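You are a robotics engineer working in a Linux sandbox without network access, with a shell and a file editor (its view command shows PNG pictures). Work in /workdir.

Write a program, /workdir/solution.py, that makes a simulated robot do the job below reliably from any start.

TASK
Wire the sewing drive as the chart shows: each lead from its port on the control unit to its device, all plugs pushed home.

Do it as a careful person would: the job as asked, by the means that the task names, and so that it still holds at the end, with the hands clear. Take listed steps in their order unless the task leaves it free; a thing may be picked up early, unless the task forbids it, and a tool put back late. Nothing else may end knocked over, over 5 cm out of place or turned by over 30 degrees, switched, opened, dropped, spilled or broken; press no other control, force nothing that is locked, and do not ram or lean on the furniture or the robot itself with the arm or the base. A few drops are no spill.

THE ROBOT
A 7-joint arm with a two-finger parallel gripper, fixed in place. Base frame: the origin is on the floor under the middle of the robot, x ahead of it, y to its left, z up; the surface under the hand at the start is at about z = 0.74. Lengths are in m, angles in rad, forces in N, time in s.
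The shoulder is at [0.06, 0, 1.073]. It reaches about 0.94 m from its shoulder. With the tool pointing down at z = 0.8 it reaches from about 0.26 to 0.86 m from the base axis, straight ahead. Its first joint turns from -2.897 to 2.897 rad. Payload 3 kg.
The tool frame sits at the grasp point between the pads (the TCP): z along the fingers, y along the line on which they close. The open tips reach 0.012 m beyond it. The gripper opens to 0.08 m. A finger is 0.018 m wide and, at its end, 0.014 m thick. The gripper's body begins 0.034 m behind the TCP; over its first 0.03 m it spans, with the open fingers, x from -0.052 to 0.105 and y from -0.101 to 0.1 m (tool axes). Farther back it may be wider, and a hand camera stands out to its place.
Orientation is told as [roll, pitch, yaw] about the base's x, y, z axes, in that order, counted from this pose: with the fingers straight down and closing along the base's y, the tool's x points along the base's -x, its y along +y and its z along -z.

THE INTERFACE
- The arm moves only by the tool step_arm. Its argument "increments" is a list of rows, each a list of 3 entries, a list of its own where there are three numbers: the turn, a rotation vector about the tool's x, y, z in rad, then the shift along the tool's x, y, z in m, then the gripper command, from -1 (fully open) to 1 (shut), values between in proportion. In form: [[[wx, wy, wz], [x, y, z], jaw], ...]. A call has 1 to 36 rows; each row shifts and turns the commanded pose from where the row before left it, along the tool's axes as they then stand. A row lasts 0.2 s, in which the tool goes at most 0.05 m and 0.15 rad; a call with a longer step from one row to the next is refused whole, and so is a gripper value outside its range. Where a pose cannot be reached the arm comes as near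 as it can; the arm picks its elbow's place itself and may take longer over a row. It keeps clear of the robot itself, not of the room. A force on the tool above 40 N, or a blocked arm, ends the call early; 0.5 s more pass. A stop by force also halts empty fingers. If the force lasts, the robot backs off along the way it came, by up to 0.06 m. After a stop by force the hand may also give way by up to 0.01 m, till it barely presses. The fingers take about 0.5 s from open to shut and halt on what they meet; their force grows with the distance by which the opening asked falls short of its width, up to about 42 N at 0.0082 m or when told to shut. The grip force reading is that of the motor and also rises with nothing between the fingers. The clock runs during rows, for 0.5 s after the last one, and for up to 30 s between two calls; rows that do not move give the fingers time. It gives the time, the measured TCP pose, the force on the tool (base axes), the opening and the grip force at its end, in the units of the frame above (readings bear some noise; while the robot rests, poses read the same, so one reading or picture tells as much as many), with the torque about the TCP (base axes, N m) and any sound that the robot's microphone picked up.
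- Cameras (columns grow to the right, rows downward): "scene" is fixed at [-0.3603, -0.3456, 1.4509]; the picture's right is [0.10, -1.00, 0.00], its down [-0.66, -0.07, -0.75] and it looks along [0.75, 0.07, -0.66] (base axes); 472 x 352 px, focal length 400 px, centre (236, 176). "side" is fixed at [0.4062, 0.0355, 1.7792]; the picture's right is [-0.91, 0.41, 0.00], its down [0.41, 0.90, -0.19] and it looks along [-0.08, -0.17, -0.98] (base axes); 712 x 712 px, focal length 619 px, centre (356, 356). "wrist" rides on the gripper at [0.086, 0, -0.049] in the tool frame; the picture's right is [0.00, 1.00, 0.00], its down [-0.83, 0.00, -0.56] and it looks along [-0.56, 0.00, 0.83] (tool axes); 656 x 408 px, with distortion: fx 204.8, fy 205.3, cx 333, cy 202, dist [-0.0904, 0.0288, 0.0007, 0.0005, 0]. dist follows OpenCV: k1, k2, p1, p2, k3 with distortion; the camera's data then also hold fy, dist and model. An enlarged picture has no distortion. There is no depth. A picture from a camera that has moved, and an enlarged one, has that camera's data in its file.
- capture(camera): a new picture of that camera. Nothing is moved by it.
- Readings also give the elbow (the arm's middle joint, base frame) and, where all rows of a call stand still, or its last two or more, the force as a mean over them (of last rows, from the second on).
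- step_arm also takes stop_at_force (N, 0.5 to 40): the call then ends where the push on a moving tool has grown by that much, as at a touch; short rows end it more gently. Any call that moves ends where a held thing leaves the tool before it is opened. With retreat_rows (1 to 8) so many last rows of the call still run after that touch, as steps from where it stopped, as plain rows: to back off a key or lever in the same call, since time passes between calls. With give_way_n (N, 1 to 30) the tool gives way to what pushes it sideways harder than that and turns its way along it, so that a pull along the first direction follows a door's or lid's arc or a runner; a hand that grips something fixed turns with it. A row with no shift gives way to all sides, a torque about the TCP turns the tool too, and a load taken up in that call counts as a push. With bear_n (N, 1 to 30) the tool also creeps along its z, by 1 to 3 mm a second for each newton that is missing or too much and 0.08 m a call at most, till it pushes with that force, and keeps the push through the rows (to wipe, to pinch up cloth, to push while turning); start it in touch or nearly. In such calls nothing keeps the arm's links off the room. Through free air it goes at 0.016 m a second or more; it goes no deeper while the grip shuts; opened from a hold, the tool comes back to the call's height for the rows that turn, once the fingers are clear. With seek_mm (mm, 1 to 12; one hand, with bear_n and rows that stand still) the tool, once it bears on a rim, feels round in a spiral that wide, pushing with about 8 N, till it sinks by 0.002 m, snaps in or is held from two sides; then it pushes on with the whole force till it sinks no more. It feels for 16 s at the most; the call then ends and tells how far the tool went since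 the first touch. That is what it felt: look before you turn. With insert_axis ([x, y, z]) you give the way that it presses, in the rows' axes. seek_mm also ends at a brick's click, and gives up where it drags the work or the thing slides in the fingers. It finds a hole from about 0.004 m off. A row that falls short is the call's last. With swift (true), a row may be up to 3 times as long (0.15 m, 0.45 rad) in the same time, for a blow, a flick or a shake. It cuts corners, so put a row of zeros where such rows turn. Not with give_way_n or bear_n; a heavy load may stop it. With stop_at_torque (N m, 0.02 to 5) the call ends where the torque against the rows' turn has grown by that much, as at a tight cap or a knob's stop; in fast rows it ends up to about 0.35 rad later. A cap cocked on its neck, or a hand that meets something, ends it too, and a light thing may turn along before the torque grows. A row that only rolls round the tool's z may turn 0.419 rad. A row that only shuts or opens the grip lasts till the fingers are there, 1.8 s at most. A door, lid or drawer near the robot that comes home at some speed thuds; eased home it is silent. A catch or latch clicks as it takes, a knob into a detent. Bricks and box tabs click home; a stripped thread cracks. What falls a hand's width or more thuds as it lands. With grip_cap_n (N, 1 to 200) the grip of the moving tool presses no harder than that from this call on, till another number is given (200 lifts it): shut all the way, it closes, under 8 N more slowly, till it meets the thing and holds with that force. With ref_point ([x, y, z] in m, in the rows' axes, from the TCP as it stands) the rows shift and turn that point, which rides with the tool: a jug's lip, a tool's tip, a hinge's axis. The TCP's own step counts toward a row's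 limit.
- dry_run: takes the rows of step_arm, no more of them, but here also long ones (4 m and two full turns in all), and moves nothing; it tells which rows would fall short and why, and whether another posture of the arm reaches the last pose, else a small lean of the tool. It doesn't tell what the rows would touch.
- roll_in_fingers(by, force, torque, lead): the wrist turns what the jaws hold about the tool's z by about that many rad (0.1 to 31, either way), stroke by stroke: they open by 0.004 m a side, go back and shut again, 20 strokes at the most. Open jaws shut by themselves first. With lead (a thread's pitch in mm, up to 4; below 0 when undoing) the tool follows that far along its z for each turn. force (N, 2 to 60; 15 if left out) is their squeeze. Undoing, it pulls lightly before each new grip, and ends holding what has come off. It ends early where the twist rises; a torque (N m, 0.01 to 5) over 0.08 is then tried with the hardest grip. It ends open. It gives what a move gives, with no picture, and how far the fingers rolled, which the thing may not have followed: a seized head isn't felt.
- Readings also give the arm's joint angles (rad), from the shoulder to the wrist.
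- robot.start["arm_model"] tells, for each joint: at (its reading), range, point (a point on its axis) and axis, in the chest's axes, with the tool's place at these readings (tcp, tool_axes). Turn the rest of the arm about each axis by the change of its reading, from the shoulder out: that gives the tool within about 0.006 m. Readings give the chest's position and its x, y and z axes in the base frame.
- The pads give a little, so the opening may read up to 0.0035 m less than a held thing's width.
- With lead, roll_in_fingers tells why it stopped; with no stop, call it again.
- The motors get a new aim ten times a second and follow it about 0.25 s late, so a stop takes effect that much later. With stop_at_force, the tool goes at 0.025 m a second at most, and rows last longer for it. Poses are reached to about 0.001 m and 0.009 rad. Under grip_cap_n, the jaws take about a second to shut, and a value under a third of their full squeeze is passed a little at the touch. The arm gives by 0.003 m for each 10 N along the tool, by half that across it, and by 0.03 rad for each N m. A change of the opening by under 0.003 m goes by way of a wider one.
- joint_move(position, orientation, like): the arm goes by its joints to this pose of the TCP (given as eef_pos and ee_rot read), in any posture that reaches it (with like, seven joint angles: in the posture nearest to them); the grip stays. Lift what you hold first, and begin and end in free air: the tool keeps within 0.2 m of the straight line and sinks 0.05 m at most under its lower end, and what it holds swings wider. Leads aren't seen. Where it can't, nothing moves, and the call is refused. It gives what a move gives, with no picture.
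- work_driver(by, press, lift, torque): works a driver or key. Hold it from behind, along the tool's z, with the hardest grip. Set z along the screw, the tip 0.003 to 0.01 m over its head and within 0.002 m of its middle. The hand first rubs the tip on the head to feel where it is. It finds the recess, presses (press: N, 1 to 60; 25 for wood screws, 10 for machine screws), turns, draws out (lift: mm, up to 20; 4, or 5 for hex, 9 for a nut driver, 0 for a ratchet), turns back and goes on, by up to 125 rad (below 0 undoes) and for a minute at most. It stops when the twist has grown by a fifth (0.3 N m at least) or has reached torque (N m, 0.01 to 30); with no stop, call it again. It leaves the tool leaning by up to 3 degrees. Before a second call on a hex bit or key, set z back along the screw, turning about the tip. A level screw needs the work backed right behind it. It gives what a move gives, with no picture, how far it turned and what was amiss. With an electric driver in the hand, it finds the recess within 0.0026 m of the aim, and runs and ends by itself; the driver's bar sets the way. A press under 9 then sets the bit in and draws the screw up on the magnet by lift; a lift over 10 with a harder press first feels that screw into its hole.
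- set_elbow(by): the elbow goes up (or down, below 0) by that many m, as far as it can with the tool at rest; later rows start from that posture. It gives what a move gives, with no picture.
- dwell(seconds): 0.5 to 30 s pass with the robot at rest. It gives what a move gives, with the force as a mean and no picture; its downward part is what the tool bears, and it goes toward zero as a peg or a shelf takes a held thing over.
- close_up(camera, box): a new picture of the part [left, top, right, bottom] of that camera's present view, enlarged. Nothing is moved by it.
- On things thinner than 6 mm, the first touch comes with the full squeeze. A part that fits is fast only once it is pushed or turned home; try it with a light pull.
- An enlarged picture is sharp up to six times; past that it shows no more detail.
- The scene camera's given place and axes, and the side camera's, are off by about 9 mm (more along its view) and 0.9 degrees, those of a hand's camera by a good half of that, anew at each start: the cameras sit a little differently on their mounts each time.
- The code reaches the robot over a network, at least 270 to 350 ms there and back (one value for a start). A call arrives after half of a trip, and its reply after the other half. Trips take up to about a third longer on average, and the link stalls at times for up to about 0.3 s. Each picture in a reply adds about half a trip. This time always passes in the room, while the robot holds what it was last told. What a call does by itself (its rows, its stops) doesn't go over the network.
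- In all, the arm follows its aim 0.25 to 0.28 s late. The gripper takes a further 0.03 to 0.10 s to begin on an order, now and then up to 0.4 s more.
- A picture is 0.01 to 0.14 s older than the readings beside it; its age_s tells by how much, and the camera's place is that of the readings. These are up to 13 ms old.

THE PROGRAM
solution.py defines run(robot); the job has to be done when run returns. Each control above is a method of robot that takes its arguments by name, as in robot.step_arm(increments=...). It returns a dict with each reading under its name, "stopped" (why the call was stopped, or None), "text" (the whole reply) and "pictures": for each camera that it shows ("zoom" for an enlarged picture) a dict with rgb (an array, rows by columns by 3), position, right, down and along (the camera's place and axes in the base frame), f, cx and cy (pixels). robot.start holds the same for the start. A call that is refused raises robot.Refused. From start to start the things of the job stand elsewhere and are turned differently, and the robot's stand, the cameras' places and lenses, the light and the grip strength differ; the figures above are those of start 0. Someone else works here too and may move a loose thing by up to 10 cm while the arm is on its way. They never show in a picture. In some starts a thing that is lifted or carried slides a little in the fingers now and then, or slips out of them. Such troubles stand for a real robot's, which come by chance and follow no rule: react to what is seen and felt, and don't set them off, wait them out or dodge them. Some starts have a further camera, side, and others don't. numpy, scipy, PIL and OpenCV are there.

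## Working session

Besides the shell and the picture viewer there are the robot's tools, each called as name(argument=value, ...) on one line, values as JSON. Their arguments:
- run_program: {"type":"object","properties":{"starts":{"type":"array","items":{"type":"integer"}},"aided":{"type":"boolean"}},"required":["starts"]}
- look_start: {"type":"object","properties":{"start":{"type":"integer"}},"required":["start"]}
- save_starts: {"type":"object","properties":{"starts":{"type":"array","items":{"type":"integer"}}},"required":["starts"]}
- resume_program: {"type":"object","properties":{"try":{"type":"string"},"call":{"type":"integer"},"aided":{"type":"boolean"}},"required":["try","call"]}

Start 0 reads:
time: 0.0
eef_pos: [0.182, -0.4854, 1.0666]
ee_rot: [0.0, 0.0, 0.0]
force: [-0.8, -1.0, -0.9]
ft_torque: [0.04, -0.03, -0.02]
width: 0.08
grasp_force: 0.1
joint angles: [-1.274, -0.134, -0.049, 2.236, -0.007, 1.038, -1.318]
elbow: [0.068, -0.0412, 1.3964]
chest position: [-0.0001, -0.0, 1.073]
chest axes: [[1.0, -0.0002, 0.0], [0.0002, 1.0, 0.0], [0.0, 0.0, 1.0]]
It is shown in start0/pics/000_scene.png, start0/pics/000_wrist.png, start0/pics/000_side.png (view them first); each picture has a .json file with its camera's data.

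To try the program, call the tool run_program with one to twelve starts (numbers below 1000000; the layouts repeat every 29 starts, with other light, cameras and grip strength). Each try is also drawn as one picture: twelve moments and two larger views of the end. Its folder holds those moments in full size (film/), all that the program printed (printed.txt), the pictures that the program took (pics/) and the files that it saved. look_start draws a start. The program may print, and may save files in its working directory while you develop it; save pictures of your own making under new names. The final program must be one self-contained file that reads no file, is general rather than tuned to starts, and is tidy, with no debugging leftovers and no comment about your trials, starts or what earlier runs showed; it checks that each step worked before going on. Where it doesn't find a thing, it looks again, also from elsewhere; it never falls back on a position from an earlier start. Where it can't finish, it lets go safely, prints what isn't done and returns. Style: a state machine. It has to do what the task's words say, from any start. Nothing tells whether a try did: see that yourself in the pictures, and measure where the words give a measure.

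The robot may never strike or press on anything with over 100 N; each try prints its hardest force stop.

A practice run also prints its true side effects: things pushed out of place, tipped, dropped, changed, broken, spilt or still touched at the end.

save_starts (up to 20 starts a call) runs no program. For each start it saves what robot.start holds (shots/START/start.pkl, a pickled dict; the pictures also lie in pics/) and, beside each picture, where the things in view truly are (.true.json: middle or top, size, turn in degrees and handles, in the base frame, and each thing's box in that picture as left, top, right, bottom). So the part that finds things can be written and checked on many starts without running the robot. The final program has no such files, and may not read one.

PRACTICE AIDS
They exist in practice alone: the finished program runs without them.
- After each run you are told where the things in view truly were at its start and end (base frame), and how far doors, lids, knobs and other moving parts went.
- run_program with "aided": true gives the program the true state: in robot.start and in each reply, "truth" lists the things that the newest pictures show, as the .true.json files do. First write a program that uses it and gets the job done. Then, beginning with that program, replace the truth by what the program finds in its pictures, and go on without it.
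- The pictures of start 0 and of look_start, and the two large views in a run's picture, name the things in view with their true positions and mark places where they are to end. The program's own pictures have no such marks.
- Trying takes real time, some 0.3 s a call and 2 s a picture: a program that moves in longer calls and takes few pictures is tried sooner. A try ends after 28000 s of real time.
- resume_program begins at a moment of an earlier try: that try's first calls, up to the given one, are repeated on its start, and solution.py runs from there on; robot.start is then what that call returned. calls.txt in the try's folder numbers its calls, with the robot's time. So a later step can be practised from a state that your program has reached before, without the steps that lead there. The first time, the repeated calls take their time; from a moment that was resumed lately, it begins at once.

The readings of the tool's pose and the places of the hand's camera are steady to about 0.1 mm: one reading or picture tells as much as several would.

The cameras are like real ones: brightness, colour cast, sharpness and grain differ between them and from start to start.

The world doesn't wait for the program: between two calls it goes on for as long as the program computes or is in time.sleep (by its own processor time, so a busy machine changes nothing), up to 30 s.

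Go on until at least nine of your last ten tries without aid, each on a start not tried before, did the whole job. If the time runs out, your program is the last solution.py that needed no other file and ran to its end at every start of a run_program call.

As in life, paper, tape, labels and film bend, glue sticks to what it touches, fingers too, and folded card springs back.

```bash
cd /workdir; ls -laR . | head -50; cat start0/pics/*.json; nproc; free -g; python3 -c "import cv2, scipy, numpy; print(cv2.__version__, scipy.__version__, numpy.__version__)"; pip list 2>/dev/null
```

```text
.:
total 16
drwxr-xr-x  4 agent agent 4096 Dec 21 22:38 .
drwxr-xr-x 22 root  root  4096 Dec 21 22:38 ..
drwxr-xr-x  2 agent agent 4096 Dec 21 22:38 pics
drwxr-xr-x  3 agent agent 4096 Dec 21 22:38 start0

./pics:
total 8
drwxr-xr-x 2 agent agent 4096 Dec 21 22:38 .
drwxr-xr-x 4 agent agent 4096 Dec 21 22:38 ..

./start0:
total 12
drwxr-xr-x 3 agent agent 4096 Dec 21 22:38 .
drwxr-xr-x 4 agent agent 4096 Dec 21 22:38 ..
drwxr-xr-x 2 agent agent 4096 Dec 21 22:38 pics

./start0/pics:
total 1240
drwxr-xr-x 2 agent agent   4096 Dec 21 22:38 .
drwxr-xr-x 3 agent agent   4096 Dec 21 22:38 ..
-rw-r--r-- 1 agent agent    200 Jan  1  1970 000_scene.json
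-rw-r--r-- 1 agent agent 246634 Jan  1  1970 000_scene.png
-rw-r--r-- 1 agent agent    197 Jan  1  1970 000_side.json
-rw-r--r-- 1 agent agent 642605 Jan  1  1970 000_side.png
-rw-r--r-- 1 agent agent    274 Jan  1  1970 000_wrist.json
-rw-r--r-- 1 agent agent 354515 Jan  1  1970 000_wrist.png
{"position": [-0.3603, -0.3456, 1.4509], "right": [0.0992, -0.9951, 0.0], "down": [-0.6558, -0.0654, -0.7521], "along": [0.7484, 0.0746, -0.6591], "f": 399.7, "cx": 236.0, "cy": 176.0, "age_s": 0.039}{"position": [0.4062, 0.0355, 1.7792], "right": [-0.9111, 0.4121, 0.0], "down": [0.405, 0.8954, -0.1852], "along": [-0.0763, -0.1688, -0.9827], "f": 619.4, "cx": 356.0, "cy": 356.0, "age_s": 0.049}{"position": [0.0964, -0.4847, 1.1153], "right": [0.0006, 1.0, 0.0006], "down": [0.8269, -0.0009, 0.5625], "along": [0.5625, 0.0002, -0.8269], "f": 204.8, "cx": 333.0, "cy": 202.0, "fy": 205.3, "dist": [-0.0904, 0.0288, 0.0007, 0.0005, 0], "model": "radial", "age_s": 0.033}2
               total        used        free      shared  buff/cache   available
Mem:               3           0           3           0           0           3
Swap:              0           0           0
4.12.0 1.16.1 2.3.5
```

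View /workdir/start0/pics/000_scene.png

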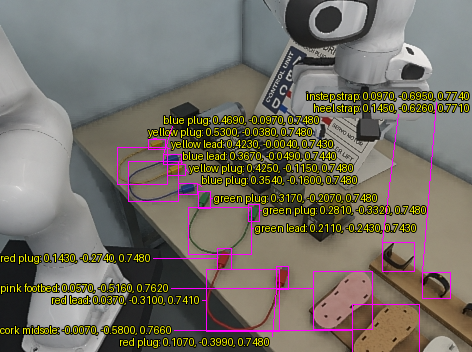

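View /workdir/start0/pics/000_wrist.png

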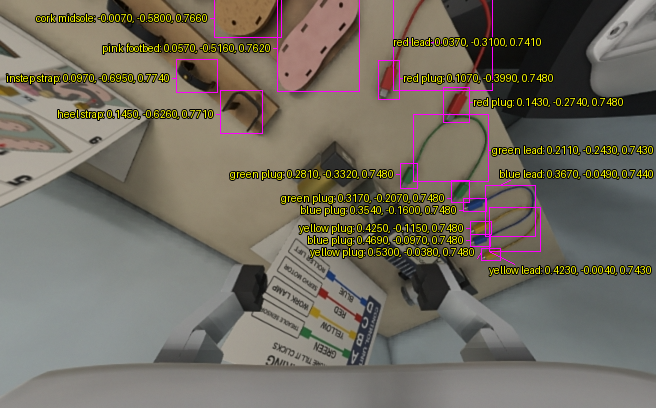

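View /workdir/start0/pics/000_side.png

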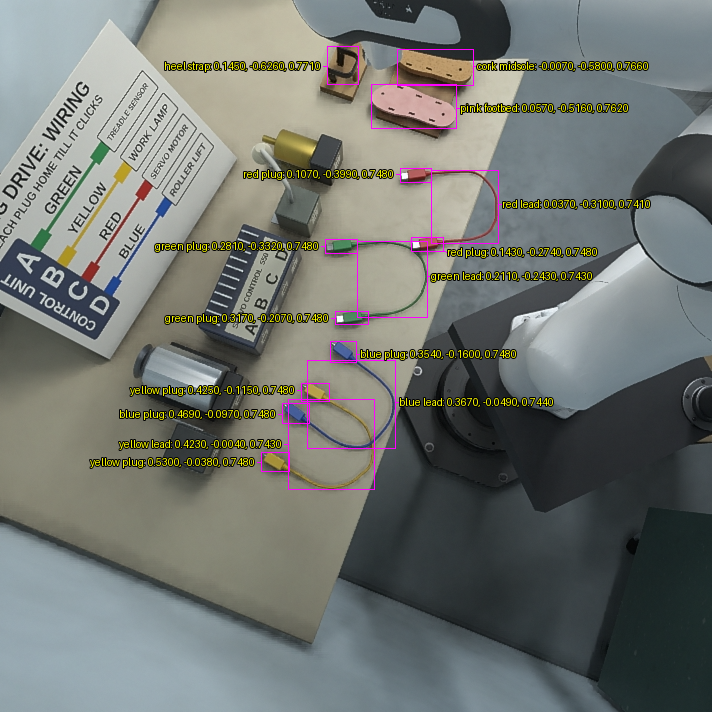

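save_starts(starts=[0,1,2,3,4,5,6,7,8,9,10,11,12,13,14,15,16,17,18,19])

```text
shots/0: start.pkl, pics/000_scene.true.json, pics/000_wrist.true.json, pics/000_side.true.json
shots/1: start.pkl, pics/000_scene.true.json, pics/000_wrist.true.json, pics/000_side.true.json
shots/2: start.pkl, pics/000_scene.true.json, pics/000_wrist.true.json, pics/000_side.true.json
shots/3: start.pkl, pics/000_scene.true.json, pics/000_wrist.true.json, pics/000_side.true.json
shots/4: start.pkl, pics/000_scene.true.json, pics/000_wrist.true.json, pics/000_side.true.json
shots/5: start.pkl, pics/000_scene.true.json, pics/000_wrist.true.json, pics/000_side.true.json
shots/6: start.pkl, pics/000_scene.true.json, pics/000_wrist.true.json, pics/000_side.true.json
shots/7: start.pkl, pics/000_scene.true.json, pics/000_wrist.true.json, pics/000_side.true.json
shots/8: start.pkl, pics/000_scene.true.json, pics/000_wrist.true.json, pics/000_side.true.json
shots/9: start.pkl, pics/000_scene.true.json, pics/000_wrist.true.json, pics/000_side.true.json
shots/10: start.pkl, pics/000_scene.true.json, pics/000_wrist.true.json, pics/000_side.true.json
shots/11: start.pkl, pics/000_scene.true.json, pics/000_wrist.true.json, pics/000_side.true.json
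shots/12: start.pkl, pics/000_scene.true.json, pics/000_wrist.true.json, pics/000_side.true.json
shots/13: start.pkl, pics/000_scene.true.json, pics/000_wrist.true.json, pics/000_side.true.json
shots/14: start.pkl, pics/000_scene.true.json, pics/000_wrist.true.json, pics/000_side.true.json
shots/15: start.pkl, pics/000_scene.true.json, pics/000_wrist.true.json, pics/000_side.true.json
shots/16: start.pkl, pics/000_scene.true.json, pics/000_wrist.true.json, pics/000_side.true.json
shots/17: start.pkl, pics/000_scene.true.json, pics/000_wrist.true.json, pics/000_side.true.json
shots/18: start.pkl, pics/000_scene.true.json, pics/000_wrist.true.json, pics/000_side.true.json
shots/19: start.pkl, pics/000_scene.true.json, pics/000_wrist.true.json, pics/000_side.true.json
```

```bash
cd /workdir; ls -la shots/0 shots/0/pics; cat shots/0/pics/000_side.true.json; echo; python3 -c "
import pickle
s=pickle.load(open('shots/0/start.pkl','rb'))
for k,v in s.items():
    if k=='pictures':
        for c,p in v.items(): print(c,{a:(b if a!='rgb' else b.shape) for a,b in p.items()})
    else: print(k,':',v)
"
```

```text
shots/0:
total 2772
drwxr-xr-x  3 agent agent    4096 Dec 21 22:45 .
drwxr-xr-x 22 agent agent    4096 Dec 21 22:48 ..
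drwxr-xr-x  2 agent agent    4096 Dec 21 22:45 pics
-rw-r--r--  1 agent agent 2825362 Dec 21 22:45 start.pkl

shots/0/pics:
total 1220
drwxr-xr-x 2 agent agent   4096 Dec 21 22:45 .
drwxr-xr-x 3 agent agent   4096 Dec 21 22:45 ..
-rw-r--r-- 1 agent agent    200 Jan  1  1970 000_scene.json
-rw-r--r-- 1 agent agent 229423 Jan  1  1970 000_scene.png
-rw-r--r-- 1 agent agent   2952 Jan  1  1970 000_scene.true.json
-rw-r--r-- 1 agent agent    197 Jan  1  1970 000_side.json
-rw-r--r-- 1 agent agent 641711 Jan  1  1970 000_side.png
-rw-r--r-- 1 agent agent   2918 Jan  1  1970 000_side.true.json
-rw-r--r-- 1 agent agent    274 Jan  1  1970 000_wrist.json
-rw-r--r-- 1 agent agent 338809 Jan  1  1970 000_wrist.png
-rw-r--r-- 1 agent agent   2940 Jan  1  1970 000_wrist.true.json
{"time_s": 0.0, "things": [{"name": "green lead", "centre": [0.211, -0.243, 0.743], "corners": [[0.196, -0.194, 0.742], [0.171, -0.278, 0.742], [0.257, -0.324, 0.748], [0.293, -0.2, 0.748]], "top_z": 0.748, "box": [357, 241, 427, 317]}, {"name": "green plug", "centre": [0.317, -0.207, 0.748], "size": [0.017, 0.016, 0.055], "yaw": -106.0, "tilt": 90, "foot_top_z": [0.74, 0.756], "box": [335, 311, 368, 324]}, {"name": "green plug", "centre": [0.281, -0.332, 0.748], "size": [0.017, 0.016, 0.055], "yaw": -106.0, "tilt": 90, "foot_top_z": [0.74, 0.756], "box": [325, 239, 357, 253]}, {"name": "yellow lead", "centre": [0.423, -0.004, 0.743], "corners": [[0.372, -0.002, 0.742], [0.411, -0.096, 0.748], [0.516, -0.019, 0.748], [0.447, 0.043, 0.742]], "top_z": 0.748, "box": [288, 399, 374, 489]}, {"name": "yellow plug", "centre": [0.53, -0.038, 0.748], "size": [0.017, 0.016, 0.052], "yaw": -144.0, "tilt": 90, "foot_top_z": [0.74, 0.756], "box": [261, 452, 289, 471]}, {"name": "yellow plug", "centre": [0.425, -0.115, 0.748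], "size": [0.017, 0.016, 0.052], "yaw": -144.0, "tilt": 90, "foot_top_z": [0.74, 0.756], "box": [301, 383, 329, 401]}, {"name": "red lead", "centre": [0.037, -0.31, 0.741], "corners": [[0.025, -0.256, 0.737], [0.001, -0.354, 0.742], [0.083, -0.392, 0.748], [0.119, -0.267, 0.748]], "top_z": 0.748, "box": [431, 170, 498, 243]}, {"name": "red plug", "centre": [0.143, -0.274, 0.748], "size": [0.017, 0.016, 0.055], "yaw": -106.0, "tilt": 90, "foot_top_z": [0.74, 0.756], "box": [411, 237, 443, 251]}, {"name": "red plug", "centre": [0.107, -0.399, 0.748], "size": [0.017, 0.016, 0.055], "yaw": -106.0, "tilt": 90, "foot_top_z": [0.74, 0.756], "box": [400, 168, 431, 182]}, {"name": "blue lead", "centre": [0.367, -0.049, 0.744], "corners": [[0.311, -0.049, 0.743], [0.343, -0.139, 0.748], [0.457, -0.077, 0.748], [0.388, 0.0, 0.746]], "top_z": 0.748, "box": [307, 360, 395, 448]}, {"name": "blue plug", "centre": [0.469, -0.097, 0.748], "size": [0.017, 0.016, 0.052], "yaw": -150.0, "tilt": 90, "foot_top_z": [0.74, 0.756], "box": [282, 403, 309, 423]}, {"name": "blue plug", "centre": [0.354, -0.16, 0.748], "size": [0.017, 0.016, 0.052], "yaw": -151.0, "tilt": 90, "foot_top_z": [0.74, 0.756], "box": [330, 341, 356, 362]}, {"name": "heel strap", "centre": [0.145, -0.626, 0.771], "size": [0.048, 0.044, 0.051], "yaw": -135.0, "tilt": 0, "foot_top_z": [0.746, 0.797], "box": [327, 46, 358, 84]}, {"name": "pink footbed", "centre": [0.057, -0.516, 0.762], "size": [0.058, 0.155, 0.005], "yaw": -135.0, "tilt": 0, "foot_top_z": [0.76, 0.765], "box": [371, 84, 456, 128]}, {"name": "instep strap", "centre": [0.097, -0.695, 0.774], "size": [0.045, 0.014, 0.056], "yaw": -135.0, "tilt": 0, "foot_top_z": [0.746, 0.802]}, {"name": "cork midsole", "centre": [-0.007, -0.58, 0.766], "size": [0.058, 0.155,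 0.012], "yaw": -135.0, "tilt": 0, "foot_top_z": [0.76, 0.772], "box": [397, 49, 473, 85]}]}
stopped : None
text : time: 0.0
eef_pos: [0.182, -0.4854, 1.0666]
ee_rot: [0.0, 0.0, 0.0]
force: [-0.8, -1.0, -0.9]
ft_torque: [0.04, -0.03, -0.02]
width: 0.08
grasp_force: 0.1
joint angles: [-1.274, -0.134, -0.049, 2.236, -0.007, 1.038, -1.318]
elbow: [0.068, -0.0412, 1.3964]
chest position: [-0.0001, -0.0, 1.073]
chest axes: [[1.0, -0.0002, 0.0], [0.0002, 1.0, 0.0], [0.0, 0.0, 1.0]]
time : 0.0
eef_pos : [0.182, -0.4854, 1.0666]
ee_rot : [0.0, 0.0, 0.0]
force : [-0.8, -1.0, -0.9]
ft_torque : [0.04, -0.03, -0.02]
width : 0.08
grasp_force : 0.1
joint angles : [-1.274, -0.134, -0.049, 2.236, -0.007, 1.038, -1.318]
elbow : [0.068, -0.0412, 1.3964]
chest position : [-0.0001, -0.0, 1.073]
chest axes : [[1.0, -0.0002, 0.0], [0.0002, 1.0, 0.0], [0.0, 0.0, 1.0]]
scene {'position': array([-0.3603, -0.3456,  1.4509]), 'right': array([ 0.0992, -0.9951,  0.    ]), 'down': array([-0.6558, -0.0654, -0.7521]), 'along': array([ 0.7484,  0.0746, -0.6591]), 'f': 399.7, 'cx': 236.0, 'cy': 176.0, 'age_s': 0.039, 'rgb': (352, 472, 3)}
wrist {'position': array([ 0.0964, -0.4847,  1.1153]), 'right': array([6.e-04, 1.e+00, 6.e-04]), 'down': array([ 0.8269, -0.0009,  0.5625]), 'along': array([ 5.625e-01,  2.000e-04, -8.269e-01]), 'f': 204.8, 'cx': 333.0, 'cy': 202.0, 'fy': 205.3, 'dist': array([-0.0904,  0.0288,  0.0007,  0.0005,  0.    ]), 'model': 'radial', 'age_s': 0.033, 'rgb': (408, 656, 3)}
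side {'position': array([0.4062, 0.0355, 1.7792]), 'right': array([-0.9111,  0.4121,  0.    ]), 'down': array([ 0.405 ,  0.8954, -0.1852]), 'along': array([-0.0763, -0.1688, -0.9827]), 'f': 619.4, 'cx': 356.0, 'cy': 356.0, 'age_s': 0.049, 'rgb': (712, 712, 3)}
arm_model : {'at': [-1.27461, -0.13369, -0.04835, 2.23612, -0.0075, 1.03899, -1.31842], 'range': [[-2.86234, 2.86234], [-1.72788, 1.72788], [-2.86234, 2.86234], [0.10472, 3.03687], [-2.86234, 2.86234], [-0.57596, 3.12414], [-3.64774, 2.07694]], 'point': [[0.06, 0.0, 0.0], [0.06, 0.0, 0.0], [0.0477, 0.0403, 0.3132], [0.0677, -0.039, 0.3242], [0.1601, -0.4002, 0.2006], [0.1601, -0.4002, 0.2006], [0.1821, -0.4854, 0.0936]], 'axis': [[0.0, 0.0, 1.0], [0.9565, 0.2919, 0.0], [-0.0389, 0.1275, 0.9911], [0.9693, 0.2458, 0.0064], [0.215, -0.8347, -0.507], [0.9684, 0.2494, 0.0], [0.0001, -0.0002, -1.0]], 'slides': [False, False, False, False, False, False, False], 'tcp': [0.1821, -0.4854, -0.0064], 'tool_axes': [[-1.0, 0.0003, -0.0001], [0.0003, 1.0, -0.0002], [0.0001, -0.0002, -1.0]]}
```

save_starts(starts=[20,21,22,23,24,25,26,27,28])

```text
shots/20: start.pkl, pics/000_scene.true.json, pics/000_wrist.true.json, pics/000_side.true.json
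shots/21: start.pkl, pics/000_scene.true.json, pics/000_wrist.true.json, pics/000_side.true.json
shots/22: start.pkl, pics/000_scene.true.json, pics/000_wrist.true.json, pics/000_side.true.json
shots/23: start.pkl, pics/000_scene.true.json, pics/000_wrist.true.json, pics/000_side.true.json
shots/24: start.pkl, pics/000_scene.true.json, pics/000_wrist.true.json, pics/000_side.true.json
shots/25: start.pkl, pics/000_scene.true.json, pics/000_wrist.true.json, pics/000_side.true.json
shots/26: start.pkl, pics/000_scene.true.json, pics/000_wrist.true.json, pics/000_side.true.json
shots/27: start.pkl, pics/000_scene.true.json, pics/000_wrist.true.json, pics/000_side.true.json
shots/28: start.pkl, pics/000_scene.true.json, pics/000_wrist.true.json, pics/000_side.true.json
```

```bash
cd /workdir; mkdir -p v; cat > mont.py <<'E'
import pickle,cv2,numpy as np
S={i:pickle.load(open(f'shots/{i}/start.pkl','rb')) for i in range(29)}
for i,s in S.items():
    print(i,s['eef_pos'],s['ee_rot'],s['chest position'],{c:(p['rgb'].shape[:2],round(p['f']),np.round(p['position'],2).tolist()) for c,p in s['pictures'].items()})
def sheet(cam,ids,cols,name,size):
    ims=[]
    for i in ids:
        p=S[i]['pictures'].get(cam)
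        im=np.zeros((size[1],size[0],3),np.uint8) if p is None else cv2.resize(p['rgb'][...,::-1],size,interpolation=cv2.INTER_CUBIC)
        im=im.copy();cv2.putText(im,str(i),(5,25),0,0.9,(0,255,255),2);ims.append(im)
    while len(ims)%cols: ims.append(np.zeros_like(ims[0]))
    cv2.imwrite(name,np.vstack([np.hstack(ims[k:k+cols]) for k in range(0,len(ims),cols)]))
for k in range(0,29,6):
    sheet('side',[i for i in range(k,min(k+6,29))],3,f'v/side{k}.png',(660,660))
for k in range(0,29,12):
    sheet('scene',[i for i in range(k,min(k+12,29))],4,f'v/scene{k}.png',(480,360))
E
python3 mont.py
```

```text
0 [0.182, -0.4854, 1.0666] [0.0, 0.0, 0.0] [-0.0001, -0.0, 1.073] {'scene': ((352, 472), 400, [-0.36, -0.35, 1.45]), 'wrist': ((408, 656), 205, [0.1, -0.48, 1.12]), 'side': ((712, 712), 619, [0.41, 0.04, 1.78])}
1 [0.4685, 0.1262, 1.0495] [0.0, 0.0, 0.0] [0.0001, -0.0, 1.0728] {'scene': ((352, 472), 484, [0.78, -0.52, 1.81]), 'wrist': ((408, 656), 205, [0.38, 0.13, 1.1]), 'side': ((712, 712), 654, [0.92, 0.09, 1.64])}
2 [0.0988, 0.5064, 1.0127] [0.002, 0.0, 0.0] [0.0001, 0.0001, 1.0729] {'scene': ((352, 472), 471, [0.52, -0.44, 1.13]), 'wrist': ((408, 656), 205, [0.01, 0.51, 1.06]), 'side': ((712, 712), 978, [0.75, -0.92, 1.8])}
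3 [0.2172, 0.4951, 1.0417] [0.0, 0.0, 0.0] [-0.0, 0.0001, 1.0731] {'scene': ((352, 472), 414, [0.27, -0.28, 1.64]), 'wrist': ((408, 656), 205, [0.13, 0.49, 1.09]), 'side': ((712, 712), 978, [0.2, -0.73, 2.23])}
4 [-0.0355, 0.4468, 1.0217] [0.0, 0.0, 0.0] [0.0001, 0.0001, 1.073] {'scene': ((352, 472), 407, [0.41, -0.24, 1.57]), 'wrist': ((408, 656), 205, [-0.12, 0.45, 1.07]), 'side': ((712, 712), 978, [0.57, -0.93, 1.9])}
5 [0.2398, 0.4998, 1.1076] [0.0, 0.0, 0.0] [0.0001, 0.0001, 1.0731] {'scene': ((352, 472), 484, [0.71, -0.69, 1.54]), 'wrist': ((408, 656), 205, [0.15, 0.5, 1.16]), 'side': ((712, 712), 978, [0.95, -1.43, 1.98])}
6 [0.3812, 0.41, 1.0425] [0.0, 0.0, 0.0] [-0.0, 0.0001, 1.073] {'scene': ((352, 472), 484, [0.3, -0.59, 1.7]), 'wrist': ((408, 656), 205, [0.3, 0.41, 1.09]), 'side': ((712, 712), 978, [0.83, -0.95, 1.73])}
7 [0.4281, 0.0375, 1.0534] [0.0, 0.0, 0.0] [-0.0, 0.0001, 1.073] {'scene': ((352, 472), 313, [0.23, 0.23, 1.78]), 'wrist': ((408, 656), 205, [0.34, 0.04, 1.1]), 'side': ((712, 712), 641, [0.8, -0.05, 1.54])}
8 [0.3847, -0.1295, 1.0224] [0.0, 0.0, 0.0] [0.0001, 0.0001, 1.0731] {'scene': ((352, 472), 377, [-0.3, -0.3, 1.6]), 'wrist': ((408, 656), 205, [0.3, -0.13, 1.07]), 'side': ((712, 712), 978, [-0.77, -0.3, 2.17])}
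9 [0.4351, 0.2145, 1.0474] [0.0, 0.0, 0.0] [-0.0, -0.0, 1.0728] {'scene': ((352, 472), 484, [0.66, -0.42, 1.13]), 'wrist': ((408, 656), 205, [0.35, 0.21, 1.1]), 'side': ((712, 712), 978, [0.52, -1.05, 1.73])}
10 [0.4909, -0.1417, 1.102] [0.0, 0.0, 0.0] [-0.0001, -0.0, 1.073] {'scene': ((352, 472), 391, [-0.34, -0.63, 1.36]), 'wrist': ((408, 656), 205, [0.41, -0.14, 1.15]), 'side': ((712, 712), 934, [0.23, 0.37, 1.54])}
11 [0.4427, 0.2383, 1.1047] [0.0, 0.0, 0.0] [0.0, 0.0001, 1.0729] {'scene': ((352, 472), 445, [0.49, -0.21, 1.51]), 'wrist': ((408, 656), 205, [0.36, 0.24, 1.15]), 'side': ((712, 712), 651, [-0.14, 0.35, 1.76])}
12 [0.0764, 0.388, 1.0923] [0.0, 0.0, 0.0] [0.0001, -0.0002, 1.0729] {'scene': ((352, 472), 443, [0.24, -0.33, 1.55]), 'wrist': ((408, 656), 205, [-0.01, 0.39, 1.14]), 'side': ((712, 712), 978, [0.19, -0.69, 2.23])}
13 [0.5016, 0.1979, 1.09] [0.0, 0.0, 0.0] [0.0, 0.0001, 1.0729] {'scene': ((352, 472), 484, [0.56, -0.39, 1.41]), 'wrist': ((408, 656), 205, [0.42, 0.2, 1.14]), 'side': ((712, 712), 978, [0.75, -0.99, 1.81])}
14 [0.4489, 0.0056, 1.0482] [0.0, 0.0, 0.0] [0.0, 0.0001, 1.073] {'scene': ((352, 472), 471, [-0.04, 0.26, 2.12]), 'wrist': ((408, 656), 205, [0.36, 0.01, 1.1]), 'side': ((712, 712), 776, [0.86, 0.05, 1.58])}
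15 [0.3729, -0.0747, 1.0535] [0.0, 0.0, 0.0] [-0.0001, 0.0001, 1.0729] {'scene': ((352, 472), 400, [0.54, -0.27, 1.59]), 'wrist': ((408, 656), 205, [0.29, -0.08, 1.1]), 'side': ((712, 712), 978, [0.78, -1.0, 1.86])}
16 [0.242, 0.4652, 1.0639] [0.0, 0.0, 0.0] [0.0001, -0.0, 1.0729] {'scene': ((352, 472), 416, [0.45, -0.42, 1.38]), 'wrist': ((408, 656), 205, [0.16, 0.46, 1.11]), 'side': ((712, 712), 978, [0.57, -0.94, 1.93])}
17 [0.3968, 0.3249, 1.1092] [0.0, 0.0, 0.0] [0.0, 0.0001, 1.0731] {'scene': ((352, 472), 409, [0.55, -0.3, 1.55]), 'wrist': ((408, 656), 205, [0.31, 0.32, 1.16]), 'side': ((712, 712), 978, [0.69, -0.91, 1.97])}
18 [0.1108, 0.369, 1.0172] [0.0, 0.0, 0.0] [0.0, -0.0003, 1.0731] {'scene': ((352, 472), 484, [0.71, -0.79, 1.52]), 'wrist': ((408, 656), 205, [0.03, 0.37, 1.07]), 'side': ((712, 712), 978, [0.86, -1.34, 2.27])}
19 [0.3765, 0.272, 1.1172] [0.0, 0.0, 0.0] [0.0002, 0.0002, 1.073] {'scene': ((352, 472), 403, [0.35, -0.28, 1.59]), 'wrist': ((408, 656), 205, [0.29, 0.27, 1.17]), 'side': ((712, 712), 978, [0.35, -0.77, 2.17])}
20 [0.4844, 0.0515, 1.0349] [0.0, 0.0, 0.0] [0.0, 0.0, 1.073] {'scene': ((352, 472), 484, [0.31, -0.4, 1.37]), 'wrist': ((408, 656), 205, [0.4, 0.05, 1.08]), 'side': ((712, 712), 627, [0.03, 0.4, 1.74])}
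21 [0.4135, -0.229, 1.0628] [0.0, 0.0, 0.0] [0.0, 0.0, 1.073] {'scene': ((352, 472), 407, [-0.26, -0.46, 1.59]), 'wrist': ((408, 656), 205, [0.33, -0.23, 1.11]), 'side': ((712, 712), 978, [-0.63, -0.61, 2.23])}
22 [0.0844, 0.4592, 1.0467] [0.0, 0.0, 0.0] [-0.0001, 0.0, 1.0731] {'scene': ((352, 472), 484, [0.31, -0.39, 1.9]), 'wrist': ((408, 656), 205, [-0.0, 0.46, 1.1]), 'side': ((712, 712), 978, [0.77, -0.84, 1.96])}
23 [0.4142, 0.2525, 1.0416] [0.0, 0.0, 0.0] [-0.0001, -0.0, 1.0729] {'scene': ((352, 472), 484, [0.28, -0.52, 1.1]), 'wrist': ((408, 656), 205, [0.33, 0.25, 1.09]), 'side': ((712, 712), 890, [0.36, -0.5, 1.84])}
24 [0.5278, -0.1214, 1.1123] [0.0, 0.0, 0.0] [0.0, -0.0001, 1.0731] {'scene': ((352, 472), 397, [-0.4, -0.56, 1.46]), 'wrist': ((408, 656), 205, [0.44, -0.12, 1.16]), 'side': ((712, 712), 978, [-0.69, -0.68, 2.2])}
25 [0.3411, -0.4239, 1.0101] [0.0, 0.0, 0.0] [0.0001, -0.0003, 1.0732] {'scene': ((352, 472), 484, [-0.44, -0.3, 1.38]), 'wrist': ((408, 656), 205, [0.26, -0.42, 1.06]), 'side': ((712, 712), 978, [-1.02, -0.33, 1.86])}
26 [0.342, 0.2618, 1.1116] [0.0, 0.0, 0.0] [0.0001, -0.0001, 1.0733] {'scene': ((352, 472), 419, [0.72, -0.34, 1.44]), 'wrist': ((408, 656), 205, [0.26, 0.26, 1.16]), 'side': ((712, 712), 978, [0.56, -1.04, 1.88])}
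27 [-0.0421, 0.3796, 1.0692] [0.0, 0.0, 0.0] [0.0001, 0.0, 1.0731] {'scene': ((352, 472), 402, [0.49, -0.16, 1.63]), 'wrist': ((408, 656), 205, [-0.13, 0.38, 1.12]), 'side': ((712, 712), 978, [0.65, -0.59, 2.22])}
28 [0.3665, 0.4234, 1.0154] [0.0, 0.0, 0.0] [0.0002, -0.0, 1.073] {'scene': ((352, 472), 409, [0.56, -0.35, 1.41]), 'wrist': ((408, 656), 205, [0.28, 0.42, 1.06]), 'side': ((712, 712), 978, [0.63, -0.58, 2.22])}
```

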